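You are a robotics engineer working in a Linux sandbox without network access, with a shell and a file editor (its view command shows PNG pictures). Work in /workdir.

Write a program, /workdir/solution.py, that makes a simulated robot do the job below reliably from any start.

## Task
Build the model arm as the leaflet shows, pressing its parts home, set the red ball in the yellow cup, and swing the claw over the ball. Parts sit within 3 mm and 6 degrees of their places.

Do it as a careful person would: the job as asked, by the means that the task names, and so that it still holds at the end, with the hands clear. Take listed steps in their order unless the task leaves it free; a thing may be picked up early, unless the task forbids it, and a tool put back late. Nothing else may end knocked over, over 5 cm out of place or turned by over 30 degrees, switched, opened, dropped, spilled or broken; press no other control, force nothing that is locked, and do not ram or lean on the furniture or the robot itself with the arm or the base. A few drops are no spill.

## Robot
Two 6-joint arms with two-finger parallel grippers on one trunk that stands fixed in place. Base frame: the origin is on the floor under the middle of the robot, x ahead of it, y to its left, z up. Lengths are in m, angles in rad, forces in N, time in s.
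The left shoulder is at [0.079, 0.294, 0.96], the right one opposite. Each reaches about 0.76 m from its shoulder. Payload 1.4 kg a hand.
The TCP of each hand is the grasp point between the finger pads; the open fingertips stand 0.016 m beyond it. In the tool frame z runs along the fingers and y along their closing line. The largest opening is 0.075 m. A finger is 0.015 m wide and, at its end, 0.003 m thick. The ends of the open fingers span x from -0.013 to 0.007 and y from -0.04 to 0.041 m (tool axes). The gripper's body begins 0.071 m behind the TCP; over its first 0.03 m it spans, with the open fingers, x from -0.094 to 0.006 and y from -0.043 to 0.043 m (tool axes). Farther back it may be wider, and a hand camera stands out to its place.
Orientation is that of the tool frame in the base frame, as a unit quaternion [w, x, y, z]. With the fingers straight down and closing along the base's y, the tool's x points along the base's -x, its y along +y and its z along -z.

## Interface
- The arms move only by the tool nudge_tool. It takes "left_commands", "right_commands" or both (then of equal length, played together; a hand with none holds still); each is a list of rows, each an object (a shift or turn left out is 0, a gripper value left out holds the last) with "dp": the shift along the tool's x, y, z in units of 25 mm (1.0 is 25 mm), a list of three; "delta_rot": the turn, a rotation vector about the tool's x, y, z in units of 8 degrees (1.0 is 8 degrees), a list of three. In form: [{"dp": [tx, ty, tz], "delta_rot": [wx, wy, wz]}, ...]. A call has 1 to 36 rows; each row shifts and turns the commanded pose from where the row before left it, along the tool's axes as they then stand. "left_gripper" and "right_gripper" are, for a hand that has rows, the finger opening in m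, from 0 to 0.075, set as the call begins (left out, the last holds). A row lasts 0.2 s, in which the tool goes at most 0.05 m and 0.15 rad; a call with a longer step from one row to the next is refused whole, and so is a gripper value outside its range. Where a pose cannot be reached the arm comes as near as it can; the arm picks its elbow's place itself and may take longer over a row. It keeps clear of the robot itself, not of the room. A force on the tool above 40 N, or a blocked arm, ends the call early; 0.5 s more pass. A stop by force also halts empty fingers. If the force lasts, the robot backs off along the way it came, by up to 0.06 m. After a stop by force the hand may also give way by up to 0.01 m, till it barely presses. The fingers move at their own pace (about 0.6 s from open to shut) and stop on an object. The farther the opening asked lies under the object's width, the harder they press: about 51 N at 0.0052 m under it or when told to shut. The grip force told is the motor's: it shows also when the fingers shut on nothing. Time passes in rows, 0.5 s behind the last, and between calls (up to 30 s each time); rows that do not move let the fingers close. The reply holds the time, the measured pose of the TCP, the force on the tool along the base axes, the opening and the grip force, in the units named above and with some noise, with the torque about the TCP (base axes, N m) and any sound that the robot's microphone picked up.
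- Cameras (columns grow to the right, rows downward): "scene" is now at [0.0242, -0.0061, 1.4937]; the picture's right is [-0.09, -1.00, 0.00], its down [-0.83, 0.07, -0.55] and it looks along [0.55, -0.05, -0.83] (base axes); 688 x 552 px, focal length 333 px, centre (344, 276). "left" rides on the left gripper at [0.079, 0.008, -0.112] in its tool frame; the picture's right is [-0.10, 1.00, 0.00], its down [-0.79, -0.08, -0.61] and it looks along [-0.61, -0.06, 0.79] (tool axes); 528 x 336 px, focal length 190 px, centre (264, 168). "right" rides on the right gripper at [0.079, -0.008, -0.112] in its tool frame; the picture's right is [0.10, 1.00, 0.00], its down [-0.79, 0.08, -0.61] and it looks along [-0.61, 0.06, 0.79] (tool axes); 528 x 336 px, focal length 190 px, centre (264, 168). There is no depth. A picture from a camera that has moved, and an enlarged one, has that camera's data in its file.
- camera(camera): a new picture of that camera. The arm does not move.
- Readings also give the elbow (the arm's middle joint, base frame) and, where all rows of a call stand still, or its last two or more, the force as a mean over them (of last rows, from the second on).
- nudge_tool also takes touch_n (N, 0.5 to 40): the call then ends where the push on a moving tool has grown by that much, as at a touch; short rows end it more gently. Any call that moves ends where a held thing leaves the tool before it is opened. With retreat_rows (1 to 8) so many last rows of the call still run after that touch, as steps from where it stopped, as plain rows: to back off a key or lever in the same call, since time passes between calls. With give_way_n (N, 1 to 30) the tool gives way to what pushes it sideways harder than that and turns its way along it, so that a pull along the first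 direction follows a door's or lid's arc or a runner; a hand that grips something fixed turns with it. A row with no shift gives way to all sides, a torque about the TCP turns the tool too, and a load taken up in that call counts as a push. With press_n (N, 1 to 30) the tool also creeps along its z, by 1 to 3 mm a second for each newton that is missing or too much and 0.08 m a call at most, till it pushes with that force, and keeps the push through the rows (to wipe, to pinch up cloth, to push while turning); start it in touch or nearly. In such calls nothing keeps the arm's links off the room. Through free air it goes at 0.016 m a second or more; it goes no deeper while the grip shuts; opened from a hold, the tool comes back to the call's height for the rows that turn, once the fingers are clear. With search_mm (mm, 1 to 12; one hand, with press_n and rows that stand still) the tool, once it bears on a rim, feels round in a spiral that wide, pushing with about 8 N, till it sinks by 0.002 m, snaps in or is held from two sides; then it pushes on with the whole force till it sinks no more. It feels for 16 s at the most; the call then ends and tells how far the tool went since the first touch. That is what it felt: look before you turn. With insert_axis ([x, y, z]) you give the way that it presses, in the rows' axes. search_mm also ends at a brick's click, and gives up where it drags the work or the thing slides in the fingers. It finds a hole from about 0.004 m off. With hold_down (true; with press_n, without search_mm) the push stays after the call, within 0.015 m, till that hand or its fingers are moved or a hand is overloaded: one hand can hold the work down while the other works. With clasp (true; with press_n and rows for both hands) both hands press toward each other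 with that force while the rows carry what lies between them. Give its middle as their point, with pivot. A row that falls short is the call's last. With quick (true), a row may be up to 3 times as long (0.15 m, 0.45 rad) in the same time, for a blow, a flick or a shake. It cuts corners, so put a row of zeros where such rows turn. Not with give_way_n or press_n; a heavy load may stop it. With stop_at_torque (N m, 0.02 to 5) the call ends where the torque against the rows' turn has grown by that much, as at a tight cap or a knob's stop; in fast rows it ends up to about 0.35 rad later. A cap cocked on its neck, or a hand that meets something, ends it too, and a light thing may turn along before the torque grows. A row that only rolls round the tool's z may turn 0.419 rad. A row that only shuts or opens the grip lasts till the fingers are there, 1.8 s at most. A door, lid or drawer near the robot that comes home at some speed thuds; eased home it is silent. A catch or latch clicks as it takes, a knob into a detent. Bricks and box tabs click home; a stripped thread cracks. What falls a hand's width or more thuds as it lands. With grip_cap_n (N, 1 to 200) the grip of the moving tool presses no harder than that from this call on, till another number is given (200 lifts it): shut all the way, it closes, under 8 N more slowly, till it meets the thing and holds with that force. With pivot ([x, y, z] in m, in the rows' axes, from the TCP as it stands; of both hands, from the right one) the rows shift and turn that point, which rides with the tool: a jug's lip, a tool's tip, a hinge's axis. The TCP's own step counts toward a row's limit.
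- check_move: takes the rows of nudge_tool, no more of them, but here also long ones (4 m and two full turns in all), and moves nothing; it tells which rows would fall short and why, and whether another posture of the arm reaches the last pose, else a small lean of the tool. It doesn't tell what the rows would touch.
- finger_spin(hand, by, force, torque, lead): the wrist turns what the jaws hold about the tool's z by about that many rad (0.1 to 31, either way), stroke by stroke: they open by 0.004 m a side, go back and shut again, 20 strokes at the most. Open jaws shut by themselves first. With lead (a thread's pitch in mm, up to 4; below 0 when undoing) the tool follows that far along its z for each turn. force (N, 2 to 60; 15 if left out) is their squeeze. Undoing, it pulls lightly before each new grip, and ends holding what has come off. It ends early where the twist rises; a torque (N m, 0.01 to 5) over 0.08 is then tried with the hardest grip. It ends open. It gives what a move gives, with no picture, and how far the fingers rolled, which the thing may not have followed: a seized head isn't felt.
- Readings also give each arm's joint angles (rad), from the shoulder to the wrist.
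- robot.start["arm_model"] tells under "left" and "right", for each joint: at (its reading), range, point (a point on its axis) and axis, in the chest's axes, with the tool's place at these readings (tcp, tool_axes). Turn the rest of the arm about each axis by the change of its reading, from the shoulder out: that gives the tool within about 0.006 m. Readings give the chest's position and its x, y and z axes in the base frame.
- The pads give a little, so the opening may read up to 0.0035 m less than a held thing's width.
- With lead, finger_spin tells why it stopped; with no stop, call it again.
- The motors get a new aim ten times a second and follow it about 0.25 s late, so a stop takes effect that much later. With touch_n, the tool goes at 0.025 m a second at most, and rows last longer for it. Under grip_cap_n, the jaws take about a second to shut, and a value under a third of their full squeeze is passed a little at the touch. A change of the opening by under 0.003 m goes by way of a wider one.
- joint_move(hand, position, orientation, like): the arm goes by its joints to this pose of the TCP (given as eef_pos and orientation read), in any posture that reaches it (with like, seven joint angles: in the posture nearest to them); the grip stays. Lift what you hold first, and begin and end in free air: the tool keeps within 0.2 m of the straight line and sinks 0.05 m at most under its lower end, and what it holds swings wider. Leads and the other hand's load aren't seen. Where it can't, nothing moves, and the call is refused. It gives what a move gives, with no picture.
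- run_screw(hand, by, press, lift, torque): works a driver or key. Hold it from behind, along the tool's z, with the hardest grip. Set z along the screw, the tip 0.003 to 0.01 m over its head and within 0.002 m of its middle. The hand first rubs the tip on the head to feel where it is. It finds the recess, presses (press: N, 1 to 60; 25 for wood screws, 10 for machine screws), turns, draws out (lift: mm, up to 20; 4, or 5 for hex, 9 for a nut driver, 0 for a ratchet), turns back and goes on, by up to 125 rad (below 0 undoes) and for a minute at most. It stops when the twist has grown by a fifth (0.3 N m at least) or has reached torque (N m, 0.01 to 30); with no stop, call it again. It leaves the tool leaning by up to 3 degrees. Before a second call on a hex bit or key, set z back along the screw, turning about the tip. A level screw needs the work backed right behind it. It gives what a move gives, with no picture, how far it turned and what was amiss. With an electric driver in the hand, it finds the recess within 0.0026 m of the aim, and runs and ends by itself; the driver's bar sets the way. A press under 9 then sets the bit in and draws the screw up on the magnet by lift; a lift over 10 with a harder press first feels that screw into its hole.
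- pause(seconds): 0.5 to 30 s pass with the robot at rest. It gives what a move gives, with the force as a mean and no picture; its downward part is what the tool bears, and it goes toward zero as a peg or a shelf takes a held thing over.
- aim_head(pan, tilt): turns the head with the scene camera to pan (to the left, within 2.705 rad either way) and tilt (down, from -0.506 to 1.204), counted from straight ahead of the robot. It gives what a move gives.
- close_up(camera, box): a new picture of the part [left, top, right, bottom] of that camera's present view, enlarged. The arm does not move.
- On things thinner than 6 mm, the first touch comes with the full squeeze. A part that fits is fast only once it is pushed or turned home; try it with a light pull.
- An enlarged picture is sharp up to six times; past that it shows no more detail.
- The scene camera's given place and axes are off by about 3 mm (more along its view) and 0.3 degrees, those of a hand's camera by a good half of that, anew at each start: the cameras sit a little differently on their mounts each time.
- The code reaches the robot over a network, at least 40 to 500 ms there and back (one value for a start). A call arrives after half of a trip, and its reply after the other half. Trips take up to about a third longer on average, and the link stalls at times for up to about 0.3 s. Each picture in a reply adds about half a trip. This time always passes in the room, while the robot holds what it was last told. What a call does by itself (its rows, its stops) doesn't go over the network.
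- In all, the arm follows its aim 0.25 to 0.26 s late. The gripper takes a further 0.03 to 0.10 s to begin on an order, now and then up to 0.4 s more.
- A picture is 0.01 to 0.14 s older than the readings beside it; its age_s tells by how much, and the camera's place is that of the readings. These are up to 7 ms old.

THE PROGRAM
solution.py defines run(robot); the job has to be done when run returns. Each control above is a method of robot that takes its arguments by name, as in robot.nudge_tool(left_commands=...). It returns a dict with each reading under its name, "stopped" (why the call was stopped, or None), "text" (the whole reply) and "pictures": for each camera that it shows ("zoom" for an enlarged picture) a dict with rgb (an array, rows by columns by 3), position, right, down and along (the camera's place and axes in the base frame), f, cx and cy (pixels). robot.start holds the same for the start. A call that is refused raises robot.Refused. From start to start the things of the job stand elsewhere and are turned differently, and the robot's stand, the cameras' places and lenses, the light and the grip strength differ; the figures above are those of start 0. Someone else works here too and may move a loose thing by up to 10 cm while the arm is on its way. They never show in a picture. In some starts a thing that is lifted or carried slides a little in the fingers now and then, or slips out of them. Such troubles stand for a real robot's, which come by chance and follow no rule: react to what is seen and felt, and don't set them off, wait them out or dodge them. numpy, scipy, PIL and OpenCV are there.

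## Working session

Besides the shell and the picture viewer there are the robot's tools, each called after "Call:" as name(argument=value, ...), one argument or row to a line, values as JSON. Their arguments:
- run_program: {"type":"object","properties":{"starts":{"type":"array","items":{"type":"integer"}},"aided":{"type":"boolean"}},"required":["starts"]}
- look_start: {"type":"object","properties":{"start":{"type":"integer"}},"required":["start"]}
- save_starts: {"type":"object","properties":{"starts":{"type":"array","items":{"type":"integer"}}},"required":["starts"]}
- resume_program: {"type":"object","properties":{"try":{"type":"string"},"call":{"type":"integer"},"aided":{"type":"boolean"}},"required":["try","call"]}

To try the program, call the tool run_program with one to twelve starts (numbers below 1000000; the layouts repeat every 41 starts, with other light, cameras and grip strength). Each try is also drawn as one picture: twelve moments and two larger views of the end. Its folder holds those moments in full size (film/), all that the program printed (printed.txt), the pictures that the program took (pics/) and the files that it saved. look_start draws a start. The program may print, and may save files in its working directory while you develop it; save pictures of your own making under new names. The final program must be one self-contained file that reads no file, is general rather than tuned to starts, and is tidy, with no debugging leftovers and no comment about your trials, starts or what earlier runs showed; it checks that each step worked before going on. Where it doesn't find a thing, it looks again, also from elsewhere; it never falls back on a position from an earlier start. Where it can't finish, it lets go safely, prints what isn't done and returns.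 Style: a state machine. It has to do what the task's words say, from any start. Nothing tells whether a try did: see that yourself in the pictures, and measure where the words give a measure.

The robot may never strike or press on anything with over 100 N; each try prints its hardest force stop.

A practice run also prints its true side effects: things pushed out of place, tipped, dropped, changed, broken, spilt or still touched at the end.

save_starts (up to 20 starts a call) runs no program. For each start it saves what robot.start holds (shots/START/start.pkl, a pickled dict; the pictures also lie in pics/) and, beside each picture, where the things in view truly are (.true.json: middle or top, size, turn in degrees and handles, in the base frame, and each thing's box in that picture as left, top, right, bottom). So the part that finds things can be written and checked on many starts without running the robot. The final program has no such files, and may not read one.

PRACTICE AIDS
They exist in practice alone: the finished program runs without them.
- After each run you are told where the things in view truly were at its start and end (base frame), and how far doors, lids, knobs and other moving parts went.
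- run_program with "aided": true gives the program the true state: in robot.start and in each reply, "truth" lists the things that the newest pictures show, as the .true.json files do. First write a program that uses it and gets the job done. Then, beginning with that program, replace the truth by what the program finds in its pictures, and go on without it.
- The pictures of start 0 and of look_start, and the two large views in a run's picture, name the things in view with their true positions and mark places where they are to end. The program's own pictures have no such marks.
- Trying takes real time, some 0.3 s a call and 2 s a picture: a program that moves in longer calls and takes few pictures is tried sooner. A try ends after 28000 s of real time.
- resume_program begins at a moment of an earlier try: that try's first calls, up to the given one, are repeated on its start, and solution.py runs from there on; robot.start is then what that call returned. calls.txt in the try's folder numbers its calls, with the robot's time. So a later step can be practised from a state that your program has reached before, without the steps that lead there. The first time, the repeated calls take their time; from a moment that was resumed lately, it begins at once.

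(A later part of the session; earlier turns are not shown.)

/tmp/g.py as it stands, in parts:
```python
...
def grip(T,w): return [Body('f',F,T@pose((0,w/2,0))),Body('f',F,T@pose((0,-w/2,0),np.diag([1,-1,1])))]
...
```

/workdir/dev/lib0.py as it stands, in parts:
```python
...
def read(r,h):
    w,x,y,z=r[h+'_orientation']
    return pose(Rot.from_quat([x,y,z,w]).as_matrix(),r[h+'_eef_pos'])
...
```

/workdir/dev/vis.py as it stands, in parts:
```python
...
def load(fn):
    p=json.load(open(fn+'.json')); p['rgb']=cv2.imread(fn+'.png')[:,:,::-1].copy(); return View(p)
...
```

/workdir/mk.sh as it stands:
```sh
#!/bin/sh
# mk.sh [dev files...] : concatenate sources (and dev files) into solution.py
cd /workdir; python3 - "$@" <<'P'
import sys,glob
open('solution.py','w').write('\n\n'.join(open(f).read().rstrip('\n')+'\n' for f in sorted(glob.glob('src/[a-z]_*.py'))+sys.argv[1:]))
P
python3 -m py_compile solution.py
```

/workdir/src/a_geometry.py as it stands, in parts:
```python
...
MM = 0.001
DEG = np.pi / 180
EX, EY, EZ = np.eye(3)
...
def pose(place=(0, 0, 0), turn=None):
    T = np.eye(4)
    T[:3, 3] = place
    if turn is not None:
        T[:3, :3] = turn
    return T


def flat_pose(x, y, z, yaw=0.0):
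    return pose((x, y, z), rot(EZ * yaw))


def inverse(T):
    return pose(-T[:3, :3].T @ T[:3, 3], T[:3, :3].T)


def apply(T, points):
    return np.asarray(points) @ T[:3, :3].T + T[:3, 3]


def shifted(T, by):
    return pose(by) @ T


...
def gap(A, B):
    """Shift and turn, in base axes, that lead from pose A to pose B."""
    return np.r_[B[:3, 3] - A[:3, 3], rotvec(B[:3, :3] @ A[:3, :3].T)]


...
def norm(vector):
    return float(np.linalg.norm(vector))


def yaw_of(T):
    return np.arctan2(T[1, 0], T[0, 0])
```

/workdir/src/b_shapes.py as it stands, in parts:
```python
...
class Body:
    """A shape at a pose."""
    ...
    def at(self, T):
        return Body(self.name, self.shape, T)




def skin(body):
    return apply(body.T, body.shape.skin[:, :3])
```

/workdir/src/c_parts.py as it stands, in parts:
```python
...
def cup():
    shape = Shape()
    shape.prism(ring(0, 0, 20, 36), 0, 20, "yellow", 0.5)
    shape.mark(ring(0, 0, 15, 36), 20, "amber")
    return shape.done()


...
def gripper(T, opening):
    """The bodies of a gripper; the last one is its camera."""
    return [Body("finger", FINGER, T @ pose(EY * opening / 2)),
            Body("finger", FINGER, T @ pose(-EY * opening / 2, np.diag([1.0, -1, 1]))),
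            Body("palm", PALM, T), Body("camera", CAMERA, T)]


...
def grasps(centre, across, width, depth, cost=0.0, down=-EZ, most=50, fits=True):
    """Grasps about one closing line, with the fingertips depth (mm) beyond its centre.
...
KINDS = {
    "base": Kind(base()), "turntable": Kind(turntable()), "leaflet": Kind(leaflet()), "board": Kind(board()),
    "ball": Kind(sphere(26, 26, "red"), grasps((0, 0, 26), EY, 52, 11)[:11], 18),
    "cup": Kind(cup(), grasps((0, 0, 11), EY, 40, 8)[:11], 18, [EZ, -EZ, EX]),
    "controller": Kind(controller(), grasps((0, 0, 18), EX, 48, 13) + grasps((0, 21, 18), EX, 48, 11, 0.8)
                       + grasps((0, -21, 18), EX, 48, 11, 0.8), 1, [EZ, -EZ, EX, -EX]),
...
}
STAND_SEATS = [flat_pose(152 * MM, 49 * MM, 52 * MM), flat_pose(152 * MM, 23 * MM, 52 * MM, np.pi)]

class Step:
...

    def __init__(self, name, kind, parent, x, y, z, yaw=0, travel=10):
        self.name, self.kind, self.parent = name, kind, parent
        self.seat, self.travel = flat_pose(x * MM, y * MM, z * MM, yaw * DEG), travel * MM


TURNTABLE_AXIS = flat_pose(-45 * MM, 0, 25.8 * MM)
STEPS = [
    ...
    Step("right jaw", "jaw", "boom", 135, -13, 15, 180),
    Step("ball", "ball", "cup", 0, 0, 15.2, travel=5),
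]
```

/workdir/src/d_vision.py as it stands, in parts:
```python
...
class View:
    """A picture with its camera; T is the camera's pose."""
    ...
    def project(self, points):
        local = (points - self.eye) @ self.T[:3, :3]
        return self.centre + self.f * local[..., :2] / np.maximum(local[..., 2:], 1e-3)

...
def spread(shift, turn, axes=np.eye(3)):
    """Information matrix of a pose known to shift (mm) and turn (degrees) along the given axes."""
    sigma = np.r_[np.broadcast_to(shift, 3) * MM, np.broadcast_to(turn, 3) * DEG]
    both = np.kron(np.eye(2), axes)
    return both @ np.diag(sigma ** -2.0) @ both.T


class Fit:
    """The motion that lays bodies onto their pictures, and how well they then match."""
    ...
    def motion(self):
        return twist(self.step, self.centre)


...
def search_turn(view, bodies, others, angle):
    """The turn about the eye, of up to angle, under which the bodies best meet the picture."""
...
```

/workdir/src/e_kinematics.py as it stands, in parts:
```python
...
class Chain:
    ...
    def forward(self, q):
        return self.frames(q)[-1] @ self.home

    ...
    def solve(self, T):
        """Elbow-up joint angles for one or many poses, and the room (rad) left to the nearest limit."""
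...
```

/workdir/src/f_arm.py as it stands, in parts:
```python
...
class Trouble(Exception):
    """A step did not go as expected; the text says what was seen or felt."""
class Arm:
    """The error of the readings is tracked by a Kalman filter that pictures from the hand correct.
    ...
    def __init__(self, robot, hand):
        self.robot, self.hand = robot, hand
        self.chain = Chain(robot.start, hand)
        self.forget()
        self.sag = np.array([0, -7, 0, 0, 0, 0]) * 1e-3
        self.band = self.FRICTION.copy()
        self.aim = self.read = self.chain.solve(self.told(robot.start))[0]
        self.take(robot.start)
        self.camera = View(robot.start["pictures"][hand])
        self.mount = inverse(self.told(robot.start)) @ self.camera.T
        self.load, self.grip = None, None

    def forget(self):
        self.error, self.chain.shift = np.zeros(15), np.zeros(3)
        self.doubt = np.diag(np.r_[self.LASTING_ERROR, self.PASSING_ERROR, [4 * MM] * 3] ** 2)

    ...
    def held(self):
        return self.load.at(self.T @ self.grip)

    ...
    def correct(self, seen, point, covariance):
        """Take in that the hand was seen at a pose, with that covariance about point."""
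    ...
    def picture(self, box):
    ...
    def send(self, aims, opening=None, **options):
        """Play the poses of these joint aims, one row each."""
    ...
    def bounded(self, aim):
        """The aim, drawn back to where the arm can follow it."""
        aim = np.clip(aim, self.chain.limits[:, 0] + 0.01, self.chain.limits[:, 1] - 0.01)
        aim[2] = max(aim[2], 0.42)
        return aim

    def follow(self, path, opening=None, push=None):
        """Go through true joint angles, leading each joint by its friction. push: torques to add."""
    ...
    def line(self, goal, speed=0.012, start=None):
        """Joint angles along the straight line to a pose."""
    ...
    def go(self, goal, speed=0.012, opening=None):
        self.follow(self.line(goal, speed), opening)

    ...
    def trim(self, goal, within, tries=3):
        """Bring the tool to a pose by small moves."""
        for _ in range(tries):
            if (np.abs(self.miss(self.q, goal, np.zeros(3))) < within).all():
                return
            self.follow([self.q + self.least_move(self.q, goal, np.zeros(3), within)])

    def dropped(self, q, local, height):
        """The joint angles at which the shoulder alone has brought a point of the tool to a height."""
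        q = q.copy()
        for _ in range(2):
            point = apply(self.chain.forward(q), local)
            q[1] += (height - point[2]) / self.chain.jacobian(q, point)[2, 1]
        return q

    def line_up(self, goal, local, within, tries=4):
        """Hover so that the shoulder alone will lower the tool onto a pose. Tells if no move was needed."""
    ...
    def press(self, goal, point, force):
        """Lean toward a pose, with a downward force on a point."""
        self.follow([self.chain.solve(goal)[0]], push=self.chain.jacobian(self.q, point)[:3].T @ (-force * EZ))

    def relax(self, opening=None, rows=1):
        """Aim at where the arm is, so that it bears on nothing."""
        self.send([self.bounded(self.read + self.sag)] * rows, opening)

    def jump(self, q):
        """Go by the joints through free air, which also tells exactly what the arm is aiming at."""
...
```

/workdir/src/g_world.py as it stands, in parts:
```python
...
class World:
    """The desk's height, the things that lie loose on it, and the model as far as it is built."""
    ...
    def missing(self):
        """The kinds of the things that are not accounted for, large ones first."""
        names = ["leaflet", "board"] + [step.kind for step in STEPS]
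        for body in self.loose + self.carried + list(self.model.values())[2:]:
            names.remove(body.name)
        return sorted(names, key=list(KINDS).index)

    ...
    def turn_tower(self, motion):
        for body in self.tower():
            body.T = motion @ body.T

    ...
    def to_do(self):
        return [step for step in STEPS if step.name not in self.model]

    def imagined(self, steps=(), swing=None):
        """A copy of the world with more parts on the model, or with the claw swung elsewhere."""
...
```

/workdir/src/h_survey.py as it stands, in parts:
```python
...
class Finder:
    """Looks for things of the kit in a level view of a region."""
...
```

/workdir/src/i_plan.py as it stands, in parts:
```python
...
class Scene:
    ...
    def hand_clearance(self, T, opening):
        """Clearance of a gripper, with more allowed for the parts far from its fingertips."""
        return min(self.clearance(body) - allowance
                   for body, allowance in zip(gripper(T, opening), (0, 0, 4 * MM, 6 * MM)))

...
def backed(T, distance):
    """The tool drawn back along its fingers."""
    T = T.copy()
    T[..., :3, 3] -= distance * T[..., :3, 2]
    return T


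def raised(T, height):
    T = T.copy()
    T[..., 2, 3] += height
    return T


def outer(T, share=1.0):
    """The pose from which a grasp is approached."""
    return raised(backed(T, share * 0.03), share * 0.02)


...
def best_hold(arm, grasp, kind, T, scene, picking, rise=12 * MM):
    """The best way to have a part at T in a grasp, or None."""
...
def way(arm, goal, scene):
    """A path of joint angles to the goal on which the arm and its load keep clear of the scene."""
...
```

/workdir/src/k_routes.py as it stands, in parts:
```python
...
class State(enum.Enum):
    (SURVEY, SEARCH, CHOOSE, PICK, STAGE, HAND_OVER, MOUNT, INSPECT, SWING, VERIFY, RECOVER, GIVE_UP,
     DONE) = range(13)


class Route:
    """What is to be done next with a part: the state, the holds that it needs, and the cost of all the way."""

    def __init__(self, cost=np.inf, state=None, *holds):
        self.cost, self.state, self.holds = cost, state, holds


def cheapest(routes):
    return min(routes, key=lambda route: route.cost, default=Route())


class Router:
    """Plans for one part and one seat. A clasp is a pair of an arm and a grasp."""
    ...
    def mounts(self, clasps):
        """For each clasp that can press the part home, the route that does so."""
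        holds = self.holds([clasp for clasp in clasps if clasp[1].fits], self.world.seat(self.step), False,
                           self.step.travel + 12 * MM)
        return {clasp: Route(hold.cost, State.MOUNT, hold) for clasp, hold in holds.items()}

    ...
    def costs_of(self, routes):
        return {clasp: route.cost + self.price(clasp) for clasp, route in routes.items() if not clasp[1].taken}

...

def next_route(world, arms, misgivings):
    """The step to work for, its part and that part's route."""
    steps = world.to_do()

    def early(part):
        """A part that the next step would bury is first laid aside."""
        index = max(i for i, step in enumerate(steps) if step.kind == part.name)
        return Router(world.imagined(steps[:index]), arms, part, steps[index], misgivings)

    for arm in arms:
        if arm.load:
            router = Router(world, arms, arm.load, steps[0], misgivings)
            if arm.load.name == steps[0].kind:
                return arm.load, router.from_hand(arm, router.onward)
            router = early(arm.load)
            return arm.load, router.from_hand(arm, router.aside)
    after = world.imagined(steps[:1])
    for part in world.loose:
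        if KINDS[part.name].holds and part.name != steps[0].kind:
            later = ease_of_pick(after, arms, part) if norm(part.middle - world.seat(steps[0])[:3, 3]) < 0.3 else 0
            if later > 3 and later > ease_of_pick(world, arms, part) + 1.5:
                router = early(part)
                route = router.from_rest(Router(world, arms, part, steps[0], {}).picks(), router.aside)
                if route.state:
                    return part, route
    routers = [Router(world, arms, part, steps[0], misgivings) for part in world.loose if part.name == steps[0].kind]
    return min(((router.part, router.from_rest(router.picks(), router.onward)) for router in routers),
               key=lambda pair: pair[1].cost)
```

```bash
cd /workdir && cat > src/j_skills.py <<'E'
# ---------------------------------------------------------------------------------------------
# What a hand can do
# ---------------------------------------------------------------------------------------------

PARKED = np.array([-1.02, 0.31, 1.51, 1.33, 1.57, -1.02])
ROUGH = np.r_[1.5 * MM, 1.5 * MM, 1.5 * MM, 2.5 * DEG, 2.5 * DEG, 2.5 * DEG]
FINE = np.r_[0.5 * MM, 0.5 * MM, 2.0 * MM, 1.5 * DEG, 1.5 * DEG, 0.8 * DEG]
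FEELERS = np.array([(0, 0, 0), (0, 0, 0), (1, 0, 0), (-1, 0, 0), (0, 1, 0), (0, -1, 0)]) * 1.5 * MM


def locate(view, bodies, others, centre, scatter):
    """The fit of bodies whose place in a picture is uncertain by scatter."""
    lever, prior = centre - view.eye, np.linalg.inv(scatter)
    fit = Fit([view], bodies, others, centre, prior, (12, 7, 4, 3))
    if fit.match < 0.7:
        blur = 3.5 * np.sqrt(np.linalg.eigvalsh(scatter[:3, :3])[-1]) / norm(lever)
        turn = search_turn(view, bodies, others, np.clip(blur, 2.5 * DEG, 9 * DEG))
        second = Fit([view], bodies, others, centre, prior, (20, 12, 7, 4, 3), np.r_[np.cross(turn, lever), turn])
        fit = second if second.match > fit.match + 0.02 else fit
    return fit


def around(point, radius):
    return point + radius * np.array([EX, -EX, EY, -EY])


class Hand(Arm):
    """An arm that sees and handles the things of a world."""

    def __init__(self, robot, hand, world):
        super().__init__(robot, hand)
        self.world, self.partner = world, None
        self.parked, self.gape, self.grasp = False, 0.075, None

    def other_arm(self):
        other = self.partner
        return [] if other.parked else other.bodies(other.q, other.opening) + ([other.held] if other.load else [])

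    def blinds(self):
        """What of the robot can hide things from this hand's camera."""
        return gripper(self.T, self.opening)[:3] + [body for body in self.other_arm() if body.name not in KINDS]

    def travel(self, goal, opening=None):
        self.parked = False
        q = self.chain.solve(goal)[0] if goal.ndim == 2 else goal
        self.follow(way(self, q, self.world.scene(extra=self.other_arm())), opening)

    def park(self):
        if not self.parked:
            self.travel(PARKED)
            self.jump(PARKED)
            self.parked = True

    def first_free(self, poses, opening):
        """The first of some poses that is within reach and clear of things, or else the last."""
        scene = self.world.scene()
        return next((T for T in poses if self.chain.solve(T)[1] > 0.04 and scene.hand_clearance(T, opening) > 8 * MM),
                    poses[-1])

    def look(self, points, margin):
        """A picture from the hand, enlarged to show the points."""
        camera, middle = self.camera, points.mean(0)
        camera.T = self.T @ self.mount
        pixels = np.clip(camera.project(points), 0, camera.size)
        margin += 2 * np.sqrt(np.trace(self.scatter(middle)[:3, :3]))
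        margin *= camera.f / norm(middle - camera.eye)
        size = np.clip(((np.ptp(pixels, axis=0) + 2 * margin) / camera.size).max(), 1 / 3, 0.85) * camera.size
        corner = np.clip((pixels.min(0) + pixels.max(0) - size) / 2, 0, camera.size - size)
        return self.picture(np.r_[corner, corner + size])

    def find_self(self, view, bodies, centre):
        """Correct where the hand is taken to be, by known bodies in its picture."""
        bodies = [body for body in bodies if body.name != "leaflet"]
        others = [body for body in self.world.bodies() if body not in bodies] + ([self.held] if self.load else [])
        scatter = self.scatter(centre)
        fit = locate(view, bodies, others + self.blinds(), centre, scatter)
        surprise = fit.step @ np.linalg.solve(scatter + np.linalg.inv(spread(2, 1)), fit.step)
        if fit.match < 0.3 or surprise > 30:
            self.forget()
            raise Trouble(f"the {self.hand} camera does not show things where they were seen")
        self.correct(inverse(fit.motion) @ self.T, centre, np.linalg.inv(fit.information))
        view.T = self.T @ self.mount

    def find_part(self, part):
        """Look at a loose part and its surroundings, and correct its pose."""
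        view = self.look(skin(part), 30 * MM)
        self.find_self(view, self.world.bodies(), part.middle)
        fit = locate(view, [part], self.blinds() + self.world.bodies(part), part.middle,
                     np.linalg.inv(spread((3, 3, 1), (1.5, 1.5, 4))))
        if fit.match < 0.3 or norm(fit.step[:3]) > 10 * MM:
            raise Trouble(f"the {part.name} is not where it was seen")
        part.T = fit.motion @ part.T

    def find_load(self, view):
        """Correct how the load lies in the fingers, where it may have slid or turned."""
        T, others = self.T, self.blinds() + self.world.bodies()

        def fitted(prior, start):
            return Fit([view], [self.held], others, T[:3, 3], spread(*prior, T[:3, :3]), (12, 7, 4, 3),
                       np.r_[T[:3, :3] @ start[:3] * MM, T[:3, :3] @ start[3:] * DEG])

        fit = fitted(((2.5, 1.5, 2.5), (2, 4, 2)), np.zeros(6))
        if fit.match < min(0.6, self.load_match - 0.1):
            for x, z, turn in sorted(itertools.product((0, -5, 5), (0, 5, 10), (0, -8, 8, -18, 18, -30, 30)), key=norm):
                other = fitted(((8, 1.5, 8), (2, 20, 2)), np.array([x, 0, z, 0, turn, 0]))
                fit = other if other.match > fit.match + 0.05 else fit
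                if fit.match > min(0.7, self.load_match - 0.05):
                    break
        self.grip, self.load_match = inverse(T) @ fit.motion @ T @ self.grip, fit.match
        if fit.match < 0.25:
            raise Trouble(f"the {self.load.name} does not show in the {self.hand} hand")

    def look_at_load(self, place=None):
        """A picture of the load near the fingers, and of a place; the grip is corrected by it."""
        points = skin(self.held)
        points = np.r_[points[np.linalg.norm(points - self.T[:3, 3], axis=1) < 0.075], around(self.T[:3, 3], 0.02)]
        view = self.look(points if place is None else np.r_[points, around(place, 0.035)], 15 * MM)
        self.find_load(view)
        return view

    def find_model(self, view, centre):
        """Correct the hand's pose and the turntable's angle by a picture of the model."""
        world = self.world
        tower, axis = world.tower(), world.model["turntable"].T[:3, 3]
        self.find_self(view, [body for body in world.model.values() if body not in tower[1:]], centre)
        others = [body for body in world.bodies() if body not in tower] + ([self.held] if self.load else [])
        fit = Fit([view], tower, others + self.blinds(), axis, spread(0.01, (0.01, 0.01, 3)), (24, 12, 7, 4, 3))
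        if fit.match > 0.3:
            world.turn_tower(fit.motion)

    def find_seat(self, step):
        """Look at the load over its seat, and give the pose of that seat."""
        world = self.world
        seat, parent = world.seat(step), world.model[step.parent]
        view = self.look_at_load(seat[:3, 3])
        self.find_model(view, seat[:3, 3])
        if parent in world.tower():
            fit = Fit([view], [parent], self.blinds() + [self.held] + world.bodies(parent), seat[:3, 3],
                      spread(1.5, (0.5, 0.5, 0.7)), (12, 7, 4, 3))
            if fit.match < 0.3:
                raise Trouble(f"the {step.parent} does not show where it was")
            seat = fit.motion @ world.seat(step)
        if len(KINDS[step.kind].turns) > 1:
            seat = seat @ flat_pose(0, 0, 0, yaw_of(inverse(seat) @ self.held.T))
        return seat

    def shut_on(self, part, grasp):
        self.send([self.aim], 0.0)
        if not -6 * MM < self.opening - grasp.width < 4 * MM:
            raise Trouble(f"the {self.hand} fingers shut to {self.opening / MM:.0f} mm on the {part.name}")
        self.load, self.grasp, self.grip, self.load_match = part, grasp, inverse(grasp.T), 1.0

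    def has_lost_load(self):
        return self.load is not None and self.opening < self.grasp.width - 7 * MM

    def let_go(self, gape):
        self.relax(rows=2)
        self.send([self.aim], gape)
        self.load, self.gape = None, gape

    def pick(self, part, hold):
        tool = inverse(part.T) @ hold.T
        self.gape = hold.gape
        self.travel(self.first_free([outer(hold.T, share) for share in (2.2, 1.6, 1.0)], hold.gape), hold.gape)
        self.find_part(part)
        for share, within in ((0.6, ROUGH * (1.3, 1.3, 3, 1, 1, 1)), (0.0, ROUGH)):
            self.go(outer(part.T @ tool, share), 0.008 + 0.012 * share)
            self.find_part(part)
            self.trim(outer(part.T @ tool, share), within)
        self.shut_on(part, hold.grasp)
        self.world.loose.remove(part)
        self.world.carried.append(part)
        up = raised(self.T, 12 * MM)
        above = self.first_free([raised(up, 0.03), raised(up, 0.015), outer(up, 0.6)], self.opening)
        self.follow(np.r_[self.line(up, 0.004), self.line(above, 0.012, up)])
        self.look_at_load()

    def hover(self, T, least):
        """Carry the load to above a pose of the tool."""
        self.travel(self.first_free([raised(T, least + more) for more in (0.03, 0.018, 0.008, 0)], self.opening))

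    def lay_down(self, hold):
        part, place = self.load, hold.part[:3, 3]
        self.hover(hold.T, 12 * MM)
        for height in (7 * MM, 0.0):
            self.find_self(self.look_at_load(place), self.world.bodies(), place)
            self.go(raised(hold.part @ inverse(self.grip), height), 0.006)
            self.trim(raised(hold.part @ inverse(self.grip), height), ROUGH * (2, 2, 1, 1, 1, 2), 2)
        self.press(raised(self.T, -1.5 * MM), place, 1.5)
        part.T = shifted(hold.part, (self.held.T[:3, 3] - place) * (1, 1, 0))
        self.let_go(hold.gape)
        self.world.carried.remove(part)
        self.world.loose.append(part)
        self.go(outer(self.T))
        self.find_part(part)

    def take_over(self, give, take):
        """Take the load out of the other hand."""
        giver = self.partner
        giver.travel(give.T)
        giver.look_at_load()
        part, self.gape = giver.held, take.gape
        self.travel(backed(part.T @ take.grasp.T, 0.06), take.gape)
        scatter = self.scatter(part.middle) + giver.scatter(part.middle) + np.linalg.inv(spread(2, 1))
        for back in (0.025, 0.0, 0.0):
            view = self.look(skin(part), 20 * MM + 2 * np.sqrt(scatter[0, 0]))
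            fit = locate(view, [part], self.blinds(), part.middle, scatter)
            if fit.match < 0.3:
                raise Trouble(f"the {part.name} does not show in the other hand")
            part.T, scatter = fit.motion @ part.T, np.linalg.inv(spread(2.5, 1.5))
            goal = backed(part.T @ take.grasp.T, back)
            if norm(gap(self.T, goal)[:3]) > 6 * MM:
                self.go(goal, 0.008)
            self.trim(goal, ROUGH, 2)
        self.shut_on(giver.load, take.grasp)
        giver.let_go(give.gape)
        giver.go(backed(giver.T, 0.05), 0.008)
        giver.park()
        self.look_at_load()

    def align(self, step, feeler):
        """Hover with the holes of the load over their pegs; gives the pose of the seat."""
        within = FINE * (1, 1, 1, 1, 1, 8 if len(KINDS[step.kind].turns) > 1 else 1)
        for _ in range(5):
            seat = shifted(self.find_seat(step), feeler)
            goal, local = raised(seat, step.travel) @ inverse(self.grip), self.grip[:3, 3]
            far = self.held.T[2, 3] > seat[2, 3] + step.travel + 10 * MM or norm(gap(self.T, goal)[3:]) > 6 * DEG
            if far:
                self.go(self.chain.forward(self.dropped(self.chain.solve(goal)[0], local,
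                                                        seat[2, 3] + step.travel + 6 * MM)), 0.008)
            elif self.line_up(goal, local, within):
                break
        return seat

    def push_home(self, step, seat):
        """Lower the load onto its pegs and press until it snaps in or goes no further. Tells if it snapped."""
        def height():
            return self.held.T[2, 3] - seat[2, 3]

        self.follow([self.dropped(self.q, self.grip[:3, 3], seat[2, 3] + step.travel - 3 * MM)])
        force = 0.0
        while force <= step.force and "snap" not in self.reply["text"]:
            before = height()
            self.press(raised(seat, max(before - 5 * MM, 0)) @ inverse(self.grip), seat[:3, 3], force)
            if before - height() < 1.5 * MM:
                force += 2.0
                if force > 4 and height() > step.travel - 3.5 * MM:
                    break
        return "snap" in self.reply["text"]

    def fit_part(self, step, hold):
        """Press the load home on its seat, feeling round it if it stands on its pegs."""
        self.hover(hold.T, step.travel + 12 * MM)
        for feeler in FEELERS:
            seat = self.align(step, feeler)
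            if self.push_home(step, seat):
                break
            seat = self.find_seat(step)
            if norm(gap(seat, self.held.T)[:3]) < step.slack:
                break
            self.go(raised(self.T, seat[2, 3] + step.travel + 6 * MM - self.held.T[2, 3]), 0.005)
        else:
            raise Trouble(f"the {step.name} does not go home")
        part = self.load
        self.let_go(hold.gape)
        self.world.carried.remove(part)
        part.T = self.world.seat(step)
        self.world.model[step.name] = part
        self.go(outer(self.T), 0.008)

    def inspect(self, step):
        """How far a part that has been let go is seen from its seat."""
        part = self.world.model[step.name]
        view = self.look(skin(part)[np.linalg.norm(skin(part) - self.T[:3, 3], axis=1) < 0.15], 25 * MM)
        self.find_model(view, part.middle)
        others = self.blinds() + self.world.bodies(part)
        fit = max((Fit([view], [part], others, part.T[:3, 3], spread(3, 3), (12, 7, 4, 3), np.r_[0, 0, lift, 0, 0, 0])
                   for lift in (0, 5 * MM, 10 * MM)), key=lambda fit: fit.match)
        return norm(fit.step[:3]) if fit.match > 0.3 else np.inf

    def push_boom(self, hold, end):
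        """Straddle the boom with open fingers and push it round to an angle."""
        world, boom = self.world, self.world.model["boom"]

        def straddling(angle, aside=0.0):
            return world.imagined(swing=angle).model["boom"].T @ pose(EY * aside) @ hold.grasp.T

        def check():
            view = self.look(around(apply(boom.T, (0.1, 0, 0)), 0.07), 20 * MM)
            self.find_model(view, self.T[:3, 3])
            self.find_self(view, list(world.model.values()), self.T[:3, 3])

        self.gape, play = hold.gape, (hold.gape - hold.grasp.width) / 2
        self.travel(self.first_free([outer(hold.T, share) for share in (1.6, 1.0)], hold.gape), hold.gape)
        for share in (0.5, 0.0):
            check()
            self.go(outer(straddling(world.swing()), share), 0.008)
        lead, side = -2 * MM, 0
        for _ in range(16):
            check()
            now = world.swing()
            if abs(end - now) < SWING_SLACK:
                break
            lead = lead + 0.1 * abs(end - now) if side == np.sign(end - now) and abs(end - now) < 3 * DEG else -2 * MM
            side = np.sign(end - now)
            goal = now + np.clip(end - now, -14 * DEG, 14 * DEG)
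            poses = [straddling(angle, side * (play + min(lead, 6 * MM)))
                     for angle in np.linspace(now, goal, int(abs(goal - now) / (2 * DEG)) + 2)]
            self.follow(self.chain.solve(np.array(poses))[0])
            world.turn_tower(world.imagined(swing=goal).model["boom"].T @ inverse(boom.T))
        self.go(straddling(world.swing()), 0.004)
        self.go(outer(straddling(world.swing())), 0.008)

    def withdraw(self):
        """Get clear of whatever the hand was at."""
        if self.has_lost_load():
            self.world.carried.remove(self.load)
            self.load = None
        if self.parked:
            return
        if not self.load:
            self.send([self.bounded(self.read + self.sag)] * 4, max(self.gape, self.opening))
        ways = [raised(self.T, 0.035), raised(self.T, 0.015)] if self.load else [outer(self.T), backed(self.T, 0.03)]
        for T in ways:
            if self.chain.solve(T)[1] > -0.05:
                return self.go(T, 0.008)
E
cat > src/l_job.py <<'E'
# ---------------------------------------------------------------------------------------------
# The job, as a state machine
# ---------------------------------------------------------------------------------------------

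DESK = (0.24, 0.76, -0.66, 0.44)


def desk_pictures(robot, floor):
    """Enlarged pictures from the head that together show the desk."""
    view = View(robot.camera(camera="scene")["pictures"]["scene"])
    corners = view.project(np.array(list(itertools.product(DESK[:2], DESK[2:], (floor, floor + 0.06)))))
    low, high = np.clip([corners.min(0) - 8, corners.max(0) + 8], 0, view.size)
    size = view.size / min(1650 / view.f, 6)
    counts = np.ceil((high - low - 8) / (size - 2)).astype(int)
    return [View(robot.close_up(camera="scene", box=[*corner, *(corner + size).tolist()])["pictures"]["zoom"])
            for corner in itertools.product(*(np.linspace(a, b, n).tolist() for a, b, n in zip(low, high - size, counts)))]


class Job:
    """Each state is a method that does its work and gives the next state."""

    PATIENCE = 7

    def __init__(self, robot):
        self.robot, self.world = robot, World()
        self.hands = [Hand(robot, side, self.world) for side in ("left", "right")]
        for hand, partner in zip(self.hands, self.hands[::-1]):
            hand.partner = partner
        self.part, self.route, self.step = None, None, None
        self.misgivings, self.troubles, self.swings = {}, 0, 0

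    def run(self):
        state = State.BEGIN
        while state is not State.DONE:
            try:
                state = getattr(self, state.name.lower())()
            except (Trouble, self.robot.Refused) as trouble:
                print(f"Trouble: {trouble}.")
                self.troubles += 1
                state = State.RECOVER if self.troubles <= self.PATIENCE else State.GIVE_UP

    def hand_for(self, hold):
        hold.arm.partner.park()
        return hold.arm

    def begin(self):
        for hand in self.hands:
            hand.jump(PARKED)
            hand.parked = True
        self.robot.aim_head(pan=-0.04, tilt=0.98)
        return State.SURVEY

    def survey(self):
        for hand in self.hands:
            hand.park()
        Finder(desk_pictures(self.robot, self.world.floor), self.world, DESK).survey()
        return State.CHOOSE

    def search(self):
        raise Trouble(f"the {self.step.name} is not to be found")

    def choose(self):
        world = self.world
        if not world.to_do():
            self.route = swing_route(world, self.hands, 0.0)
            return State.SWING if abs(world.swing()) > SWING_SLACK else State.VERIFY
        self.step = world.to_do()[0]
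        if not any(body.name == self.step.kind for body in world.loose + world.carried):
            return State.SEARCH
        self.part, self.route = next_route(world, self.hands, self.misgivings)
        if not self.route.state:
            raise Trouble(f"there is no way to bring the {self.step.name} to its place")
        return self.route.state

    def pick(self):
        self.hand_for(*self.route.holds).pick(self.part, *self.route.holds)
        return State.CHOOSE

    def stage(self):
        self.hand_for(*self.route.holds).lay_down(*self.route.holds)
        return State.CHOOSE

    def hand_over(self):
        give, take = self.route.holds
        self.hand_for(give).partner.take_over(give, take)
        return State.CHOOSE

    def mount(self):
        self.hand_for(*self.route.holds).fit_part(self.step, *self.route.holds)
        return State.INSPECT

    def inspect(self):
        miss = self.route.holds[0].arm.inspect(self.step)
        print(f"The {self.step.name} is in place, seen {miss / MM:.1f} mm from its seat.")
        self.misgivings, self.troubles = {}, 0
        return State.CHOOSE

    def swing(self):
        if not self.route.state:
            raise Trouble("there is no way to swing the claw")
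        self.hand_for(self.route.holds[0]).push_boom(self.route.holds[0], self.route.angle)
        return State.CHOOSE

    def verify(self):
        self.survey()
        print(f"The model is built, the ball is in its cup, and the claw is {self.world.swing() / DEG:.1f} deg off it.")
        return State.DONE

    def recover(self):
        for hold in self.route.holds if self.route else ():
            clasp = (hold.arm, hold.arm.grasp if hold.grasp.taken else hold.grasp)
            self.misgivings[clasp] = self.misgivings.get(clasp, 0) + 1.0
        self.route = None
        for hand in self.hands:
            hand.withdraw()
        return State.SURVEY

    def give_up(self):
        print("Not done: " + ", ".join([step.name for step in self.world.to_do()] + ["swinging the claw"]) + ".")
        return State.DONE


def run(robot):
    Job(robot).run()
E
python3 - <<'E'
def sub(f,a,b):
    s=open(f).read(); assert a in s,(f,a); open(f,'w').write(s.replace(a,b))
f='src/k_routes.py'
sub(f,'''    (SURVEY, SEARCH, CHOOSE, PICK, STAGE, HAND_OVER, MOUNT, INSPECT, SWING, VERIFY, RECOVER, GIVE_UP,
     DONE) = range(13)''','''    (BEGIN, SURVEY, SEARCH, CHOOSE, PICK, STAGE, HAND_OVER, MOUNT, INSPECT, SWING, VERIFY, RECOVER, GIVE_UP,
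     DONE) = range(14)''')
sub(f,'''    def __init__(self, cost=np.inf, state=None, *holds):
        self.cost, self.state, self.holds = cost, state, holds''','''    def __init__(self, cost=np.inf, state=None, *holds, angle=None):
        self.cost, self.state, self.holds, self.angle = cost, state, holds, angle''')
sub(f,'''def next_route(''','''def swing_route(world, arms, target):
    """The push on the boom that brings it nearest to an angle."""
    kind, routes = KINDS["boom"], []
    angles = np.linspace(world.swing(), target, int(abs(target - world.swing()) / (10 * DEG)) + 2)
    worlds = [world.imagined(swing=angle) for angle in angles]
    scenes = [each.scene(without=each.model["boom"]) for each in worlds]
    for arm, grasp in itertools.product(arms, BOOM_PUSHES):
        holds = list(itertools.takewhile(bool, (best_hold(arm, grasp, kind, each.model["boom"].T, scene, False)
                                                for each, scene in zip(worlds, scenes))))
        if len(holds) > 1:
            holds[0].gape = min(hold.gape for hold in holds)
            cost = grasp.cost + max(hold.cost for hold in holds) + 4 * (len(angles) - len(holds))
            routes.append(Route(cost, State.SWING, holds[0], angle=angles[len(holds) - 1]))
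    return cheapest(routes)


def room_route(world, arms, step):
    """A swing of the claw, if that makes a seat much easier to reach. It keeps the claw away from the cup."""
    def ease(angle):
        router = Router(world.imagined(swing=angle), arms, Body(step.kind, KINDS[step.kind].shape), step, {})
        return min(router.costs_of(router.mounts(router.clasps)).values(), default=np.inf)

    present = ease(None) if "boom" in world.model else 0
    if present > 5.5:
        cost, angle = min((ease(angle) + abs(angle - world.swing()), angle) for angle in np.arange(20, 51, 6) * DEG)
        if cost < present - 1.5:
            return swing_route(world, arms, angle)
    return Route()


def next_route(''')
sub(f,'''    after = world.imagined(steps[:1])
''','''    route = room_route(world, arms, steps[0])
    if route.state:
        return None, route
    after = world.imagined(steps[:1])
''')
sub(f,'"""The step to work for, its part and that part\'s route."""','"""The part to be moved next, and its route."""')
f='src/c_parts.py'
sub(f,'STAND_SEATS =','BOOM_PUSHES = grasps((85, 0, 8.5), EY, 20, 6) + grasps((100, 0, 8.5), EY, 20, 6)\nSTAND_SEATS =')
sub(f,'''    def __init__(self, name, kind, parent, x, y, z, yaw=0, travel=10):
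        self.name, self.kind, self.parent = name, kind, parent
''','''    def __init__(self, name, kind, parent, x, y, z, yaw=0, travel=10, force=12.0, slack=1.0):
        self.name, self.kind, self.parent, self.force, self.slack = name, kind, parent, force, slack * MM
''')
sub(f,'0, 0, 15.2, travel=5),','0, 0, 15.2, travel=5, force=0.0, slack=4),')
sub(f,'TURNTABLE_AXIS =','SWING_SLACK = 0.5 * DEG\nTURNTABLE_AXIS =')
f='src/f_arm.py'
sub(f,'''        self.forget()
        self.sag''','''        self.error = np.zeros(15)
        self.forget()
        self.sag''')
sub(f,'''        self.error, self.chain.shift = np.zeros(15), np.zeros(3)
''','')
sub('src/j_skills.py','self.parked, self.gape, self.grasp = False, 0.075, None','self.parked, self.gape, self.grasp, self.load_match = False, 0.075, None, 1.0')
E
cat /tmp/p1.txt /tmp/p2.txt
```

```text
== start 1
15.0 boom PICK:jaw R(530,-275,13)t21/g30 c0.7 STAG:jaw R(494,73,18)t21/g30 c0.7 PICK L(429,142,5)t0/g38 c0.5 STAG L(438,60,5)t0/g38 c0.5 PICK R(438,60,5)t20/g38 c1.2 MOUN R(497,-407,133)t20/g38 c0.1 38s
9.7 left jaw PICK L(494,73,18)t18/g24 c1.4 HAND L(460,70,160)t36/g18 c0.0 R(460,70,160)t61/g42 c0.0 MOUN R(568,-291,148)t30/g42 c0.8 12s
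9.6 right ja PICK L(409,-91,18)t18/g24 c1.4 HAND L(470,0,130)t55/g18 c0.0 R(470,0,130)t46/g42 c0.0 MOUN R(588,-307,148)t30/g42 c1.4 6s
== start 9
7.6 boom PICK L(430,347,5)t0/g38 c0.4 STAG L(475,310,5)t0/g38 c0.4 PICK L(475,310,5)t50/g38 c1.6 MOUN L(518,-125,133)t50/g38 c0.2 34s
10.8 left jaw PICK L(493,103,18)t11/g28 c2.5 HAND L(446,70,160)t55/g22 c0.0 R(446,70,160)t47/g42 c0.0 MOUN R(637,-191,148)t50/g42 c1.0 8s
inf right ja NONE 0s
```

```bash
cd /workdir && cat > dev/trace.py <<'E'
import pickle,time as _t,sys,traceback
np.set_printoptions(precision=1,suppress=True,linewidth=220)
REC=[]; PICS=[]; NO=[0]; LOGF=open('log.txt','w'); JOB=[None]; NOW=[0.]
def log(*a): print(*a,file=LOGF,flush=True)
def g6(s): return '[%s | %s]'%(' '.join('%.1f'%x for x in s[:3]/MM),' '.join('%.1f'%x for x in s[3:]/DEG))
def heard(r): return [l for l in r['text'].split('\n') if not l.startswith(('left','right','time','chest','head'))and l.strip()]
_fit=Fit.__init__
def _f(self,views,bodies,others,centre,prior,*a,**k):
    _fit(self,views,bodies,others,centre,prior,*a,**k)
    if hasattr(views[0],'no'):
        who=sys._getframe(1); who=who.f_back if who.f_code.co_name in('locate','fitted','<genexpr>') else who
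        log('     fit#%d/%d'%(views[0].no,len(REC)),who.f_code.co_name,bodies[0].name if len(bodies)==1 else len(bodies),g6(self.step),'m%.2f n%d'%(self.match,self.count))
        REC.append((views[0].no,views[0].T.copy(),[(b.name,self.motion@b.T) for b in bodies],[(b.name,b.T.copy()) for b in others],self.step))
Fit.__init__=_f
_pic=Arm.picture
def _p(self,box):
    v=_pic(self,box); v.no=NO[0]; NO[0]+=1; PICS.append((v.no,self.hand,self.read.copy(),self.aim.copy(),self.mount,v.f,v.centre,self.opening,self.reply['time'])); cv2.imwrite('v%03d.jpg'%v.no,v.rgb[:,:,::-1],[1,95]); return v
Arm.picture=_p
_send=Arm.send; CALLS=[0]
def _s(self,aims,opening=None,**o):
    want=getattr(self,'want',None); self.want=None
    r=_send(self,aims,opening,**o); NOW[0]=self.reply['time']; f=sys._getframe(1); names=[]
    while f and len(names)<3 and f.f_code.co_name not in('_w','run'):
        if f.f_code.co_name not in('follow','_fo'): names.append(f.f_code.co_name)
        f=f.f_back
    log('   %.0f %s %s n%d'%(NOW[0],self.hand[0],'<'.join(names),len(aims)),'at',(self.T[:3,3]*1000).round(1),'miss '+g6(gap(self.T,self.chain.forward(want))) if want is not None else '','w%.1f'%(self.opening*1000),'F',self.reply[self.hand+'_force'],heard(self.reply) or '')
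    return r
Arm.send=_s
_follow=Arm.follow
def _fo(self,path,*a,**k):
    self.want=np.array(path[-1]); return _follow(self,path,*a,**k)
Arm.follow=_fo
_press=Arm.press
def _pr(self,goal,point,force):
    _press(self,goal,point,force)
    if self.load: log('      press %.0f N'%force,'part-point',((self.held.T[:3,3]-point)*1000).round(1))
Arm.press=_pr
_seat=Hand.find_seat
def _se(self,step):
    s=_seat(self,step); log('    seat: part is off',g6(gap(s,self.held.T)),'swing %.1f'%(self.world.swing()/DEG),'grip',g6(gap(self.grasp.T,inverse(self.grip)))); return s
Hand.find_seat=_se
def desc(h):
    T=h.T; return '%s(%.0f,%.0f,%.0f)t%.0f/g%.0f%s c%.1f'%(h.arm.hand[0].upper(),*(h.part[:2,3]*1000),(h.part[2,3]-h.arm.world.floor)*1000,np.degrees(np.arccos(-T[2,2])),h.gape*1000,'L' if h.lean else '',h.cost)
def snapshot(j):
    w=j.world; return dict(floor=w.floor,loose=[(b.name,b.T) for b in w.loose],model={n:(b.name,b.T) for n,b in w.model.items()},clutter=[b.shape.solids[0]['corners'] for b in w.clutter],
      hands=[dict(load=h.load and h.load.name,grasp=h.grasp and (h.grasp.T,h.grasp.width,h.grasp.fits),**{k:getattr(h,k) for k in('error','doubt','sag','band','aim','read','mount','grip','parked','gape','load_match')}) for h in j.hands])
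SNAPS=[]
def wrap(name):
    f=getattr(Job,name)
    def _w(self):
        JOB[0]=self; t0=_t.process_time(); r=self.route
        if name=='choose': SNAPS.append((CALLS[0],pickle.dumps(snapshot(self)))); dump()
        else: log('== %.0f call %d'%(NOW[0],CALLS[0]),name.upper(),self.part.name if self.part and name in('pick','stage','hand_over','mount') else '',' '.join(map(desc,r.holds))+' route %.1f'%r.cost if r and name in('pick','stage','hand_over','mount','swing') else '')
        try: return f(self)
        except Exception as e: log('!! %s: %s'%(type(e).__name__,e)); raise
        finally:
            if _t.process_time()-t0>8: log('  (%s cpu %.0fs)'%(name,_t.process_time()-t0))
            if name=='survey': log('  world',' '.join('%s(%.0f,%.0f,%.0f)'%(b.name[:4],*(b.middle-self.world.floor*EZ)*1000) for b in self.world.loose),'missing',self.world.missing(),'swing %.1f'%(self.world.swing()/DEG) if self.world.model else '')
    setattr(Job,name,_w)
for _n in State:
    if _n is not State.DONE: wrap(_n.name.lower())
def dump(): pickle.dump((REC,PICS,SNAPS),open('rec.pkl','wb'))
_print=print
def print(*a,**k):
    _print(*a,**k)
    if 'file' not in k: _print('>>',*a,file=LOGF,flush=True)
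class Counting:
    def __init__(s,r): s.r=r; s.start=r.start; s.Refused=r.Refused
    def __getattr__(s,n):
        def call(**k): CALLS[0]+=1; return getattr(s.r,n)(**k)
        return call
def run(robot):
    try: Job(Counting(robot)).run()
    except Exception: log(traceback.format_exc()); raise
    finally: dump()
E
./mk.sh dev/trace.py; cat /tmp/p1.txt /tmp/p2.txt | cut -c1-330; pkill -f t_plan
```

```text
== start 1
15.0 boom PICK:jaw R(530,-275,13)t21/g30 c0.7 STAG:jaw R(494,73,18)t21/g30 c0.7 PICK L(429,142,5)t0/g38 c0.5 STAG L(438,60,5)t0/g38 c0.5 PICK R(438,60,5)t20/g38 c1.2 MOUN R(497,-407,133)t20/g38 c0.1 38s
9.7 left jaw PICK L(494,73,18)t18/g24 c1.4 HAND L(460,70,160)t36/g18 c0.0 R(460,70,160)t61/g42 c0.0 MOUN R(568,-291,148)t30/g42 c0.8 12s
9.6 right ja PICK L(409,-91,18)t18/g24 c1.4 HAND L(470,0,130)t55/g18 c0.0 R(470,0,130)t46/g42 c0.0 MOUN R(588,-307,148)t30/g42 c1.4 6s
total 93s
== start 2
14.4 controll PICK L(578,235,5)t20/g66 c0.1 STAG L(545,225,5)t20/g66 c0.3 PICK L(545,225,5)t40/g66 c0.2 HAND L(481,70,160)t29/g60 c0.0 R(481,70,160)t53/g66 c0.0 MOUN R(522,-174,14)t30/g66 c0.2 26s
== start 9
7.6 boom PICK L(430,347,5)t0/g38 c0.4 STAG L(475,310,5)t0/g38 c0.4 PICK L(475,310,5)t50/g38 c1.6 MOUN L(518,-125,133)t50/g38 c0.2 34s
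10.8 left jaw PICK L(493,103,18)t11/g28 c2.5 HAND L(446,70,160)t55/g22 c0.0 R(446,70,160)t47/g42 c0.0 MOUN R(637,-191,148)t50/g42 c1.0 8s
inf right ja NONE 0s
```

Call:
run_program(
  starts=[3,8],
)

```text
start 3: the program ran to its end; ended at 2883 s after 2094 calls; force stops 0; side effects: none; picture: runs/016_start3/film.png
truly, at the start (base frame, m): arm base middle [0.397, -0.301, 0.753], turned -88.0 degrees; counterweight middle [0.349, 0.01, 0.75], turned 15.0 degrees; claw jaw middle [0.452, -0.072, 0.779], turned -90.0 degrees; counterweight middle [0.258, 0.045, 0.745], turned 39.0 degrees; claw jaw middle [0.439, -0.021, 0.756], turned -174.0 degrees; red ball middle [0.404, -0.518, 0.766], turned -89.0 degrees; arm controller middle [0.425, 0.23, 0.761], turned -90.0 degrees; blue-hub motor middle [0.456, 0.142, 0.761], turned -90.0 degrees; ball cup middle [0.336, -0.077, 0.755], turned -17.0 degrees; orange-hub motor middle [0.407, 0.135, 0.766], turned -81.0 degrees; slanted strut middle [0.458, 0.047, 0.787], turned -90.0 degrees; boom middle [0.326, 0.152, 0.767], turned -90.0 degrees; green-hub motor middle [0.276, -0.287, 0.756], turned -99.0 degrees; arm parts board middle [0.39, 0.08, 0.774], turned -90.0 degrees; turntable middle [0.395, -0.256, 0.766], turned to 0.0 degrees (shut 0.0, open 100.0); arm leaflet middle [0.595, -0.032, 0.873], turned -90.0 degrees
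truly, at the end (base frame, m): arm base middle [0.397, -0.301, 0.753], turned -87.0 degrees; counterweight middle [0.394, -0.232, 0.897], turned -127.0 degrees; claw jaw middle [0.427, -0.415, 0.873], turned -88.0 degrees; counterweight middle [0.394, -0.232, 0.908], turned -61.0 degrees; claw jaw middle [0.376, -0.417, 0.873], turned 92.0 degrees; red ball middle [0.402, -0.416, 0.797], turned -84.0 degrees; arm controller middle [0.392, -0.182, 0.772], turned -88.0 degrees; blue-hub motor middle [0.348, -0.331, 0.772], turned -87.0 degrees; ball cup middle [0.402, -0.416, 0.766], turned -62.0 degrees; orange-hub motor middle [0.395, -0.256, 0.789], turned -87.0 degrees; slanted strut middle [0.395, -0.265, 0.843], turned -87.0 degrees; boom middle [0.398, -0.322, 0.897], turned -88.0 degrees; green-hub motor middle [0.397, -0.301, 0.907], turned -88.0 degrees; main keyboard first control key middle [0.287, -0.619, 0.757], slid to -0.0 (shut 0.0, open 0.004); main keyboard first system key middle [0.293, -0.642, 0.757], slid to -0.0 (shut 0.0, open 0.004); main keyboard first shift key middle [0.308, -0.623, 0.757], slid to -0.0 (shut 0.0, open 0.004)
truly, parts that move: turntable turns from 0 (shut) to 100 (open) degrees: 0 at the start, 0 to 54.4 on the way, 54.4 at the end; main keyboard first shift key slides from 0 (shut) to 4 (open) mm: -0 at the start, -0 to -0 on the way, -0 at the end; main keyboard caps lock key slides from 0 (shut) to 4 (open) mm: -0 at the start, -0 to -0 on the way, -0 at the end; main keyboard tab key slides from 0 (shut) to 4 (open) mm: -0 at the start, -0 to -0 on the way, -0 at the end; main keyboard first control key slides from 0 (shut) to 4 (open) mm: -0 at the start, -0 to -0 on the way, -0 at the end; main keyboard first system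 key slides from 0 (shut) to 4 (open) mm: -0 at the start, -0 to -0 on the way, -0 at the end; main keyboard escape key slides from 0 (shut) to 4 (open) mm: -0 at the start, -0 to -0 on the way, -0 at the end; main keyboard grave key slides from 0 (shut) to 4 (open) mm: -0 at the start, -0 to -0 on the way, -0 at the end
The cup is in place, seen 0.7 mm from its seat.
The blue motor is in place, seen 0.3 mm from its seat.
The controller is in place, seen 0.7 mm from its seat.
The orange motor is in place, seen 1.1 mm from its seat.
The strut is in place, seen 0.9 mm from its seat.
The boom is in place, seen 1.9 mm from its seat.
The lower counterweight is in place, seen 1.5 mm from its seat.
Trouble: the upper counterweight does not go home.
Trouble: the upper counterweight does not go home.
Trouble: the upper counterweight does not go home.
The upper counterweight is in place, seen 1.1 mm from its seat.
The green motor is in place, seen 1.5 mm from its seat.
Trouble: the left jaw does not go home.
The left jaw is in place, seen 1.1 mm from its seat.
Trouble: the right jaw does not go home.
Trouble: the right jaw does not go home.
The right jaw is in place, seen 1.3 mm from its seat.
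The ball is in place, seen 0.5 mm from its seat.
The model is built, the ball is in its cup, and the claw is 0.1 deg off it.

start 8: the program ran to its end; ended at 2093 s after 1732 calls; force stops 0; side effects: arm weight0 is still touched; picture: runs/016_start8/film.png
truly, at the start (base frame, m): arm base middle [0.465, -0.215, 0.753], turned -89.0 degrees; counterweight middle [0.367, 0.062, 0.745], turned 67.0 degrees; claw jaw middle [0.39, -0.027, 0.751], turned 94.0 degrees; counterweight middle [0.371, 0.244, 0.745], turned 132.0 degrees; claw jaw middle [0.657, -0.203, 0.751], turned 153.0 degrees; red ball middle [0.626, -0.36, 0.766], turned -113.0 degrees; arm controller middle [0.525, 0.33, 0.761], turned -90.0 degrees; blue-hub motor middle [0.556, 0.242, 0.761], turned -90.0 degrees; ball cup middle [0.546, 0.168, 0.755], turned 47.0 degrees; orange-hub motor middle [0.49, 0.242, 0.766], turned -90.0 degrees; slanted strut middle [0.491, 0.091, 0.787], turned -5.0 degrees; boom middle [0.426, 0.252, 0.767], turned -90.0 degrees; green-hub motor middle [0.472, 0.037, 0.761], turned -172.0 degrees; turntable middle [0.464, -0.17, 0.766], turned to 0.0 degrees (shut 0.0, open 100.0); arm parts board middle [0.49, 0.18, 0.774], turned -90.0 degrees; arm leaflet middle [0.695, 0.068, 0.873], turned -90.0 degrees
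truly, at the end (base frame, m): arm base middle [0.465, -0.215, 0.753], turned -89.0 degrees; counterweight middle [0.446, -0.153, 0.935], turned 30.0 degrees; claw jaw middle [0.39, -0.027, 0.751], turned 94.0 degrees; counterweight middle [0.371, 0.244, 0.745], turned 132.0 degrees; claw jaw middle [0.657, -0.203, 0.751], turned 153.0 degrees; red ball middle [0.626, -0.36, 0.766], turned -113.0 degrees; arm controller middle [0.462, -0.096, 0.772], turned -89.0 degrees; blue-hub motor middle [0.416, -0.244, 0.772], turned -89.0 degrees; ball cup middle [0.468, -0.33, 0.766], turned -124.0 degrees; orange-hub motor middle [0.464, -0.17, 0.789], turned -32.0 degrees; slanted strut middle [0.471, -0.175, 0.843], turned -33.0 degrees; boom middle [0.52, -0.205, 0.897], turned -31.0 degrees; green-hub motor middle [0.471, 0.033, 0.761], turned -165.0 degrees; turntable middle [0.464, -0.17, 0.766], turned to -0.0 degrees (shut 0.0, open 100.0); arm leaflet middle [0.695, 0.068, 0.873], turned -90.0 degrees; arm parts board middle [0.49, 0.18, 0.774], turned -90.0 degrees
truly, parts that move: turntable turns from 0 (shut) to 100 (open) degrees: 0 at the start, 0 to 0.4 on the way, -0 at the end; main keyboard first system key slides from 0 (shut) to 4 (open) mm: -0 at the start, -0 to -0 on the way, -0 at the end; main keyboard first alt key slides from 0 (shut) to 4 (open) mm: -0 at the start, -0 to -0 on the way, -0 at the end; main keyboard first control key slides from 0 (shut) to 4 (open) mm: -0 at the start, -0 to -0 on the way, -0 at the end; main keyboard escape key slides from 0 (shut) to 4 (open) mm: -0 at the start, -0 to -0 on the way, -0 at the end; main keyboard grave key slides from 0 (shut) to 4 (open) mm: -0 at the start, -0 to -0 on the way, -0 at the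 end; spare mouse second button slides from 0 (shut) to 1 (open) mm: -0 at the start, -0 to -0 on the way, -0 at the end
The cup is in place, seen 0.7 mm from its seat.
The blue motor is in place, seen 0.9 mm from its seat.
The controller is in place, seen 0.2 mm from its seat.
The orange motor is in place, seen 0.3 mm from its seat.
The strut is in place, seen 0.4 mm from its seat.
The boom is in place, seen 1.2 mm from its seat.
Trouble: the boom does not show where it was.
Trouble: the lower counterweight does not go home.
Trouble: the lower counterweight does not go home.
Trouble: the boom does not show where it was.
Trouble: the lower counterweight does not go home.
Trouble: the lower counterweight does not go home.
Trouble: the lower counterweight does not go home.
Trouble: the lower counterweight does not go home.
Not done: lower counterweight, upper counterweight, green motor, left jaw, right jaw, ball, swinging the claw.
```

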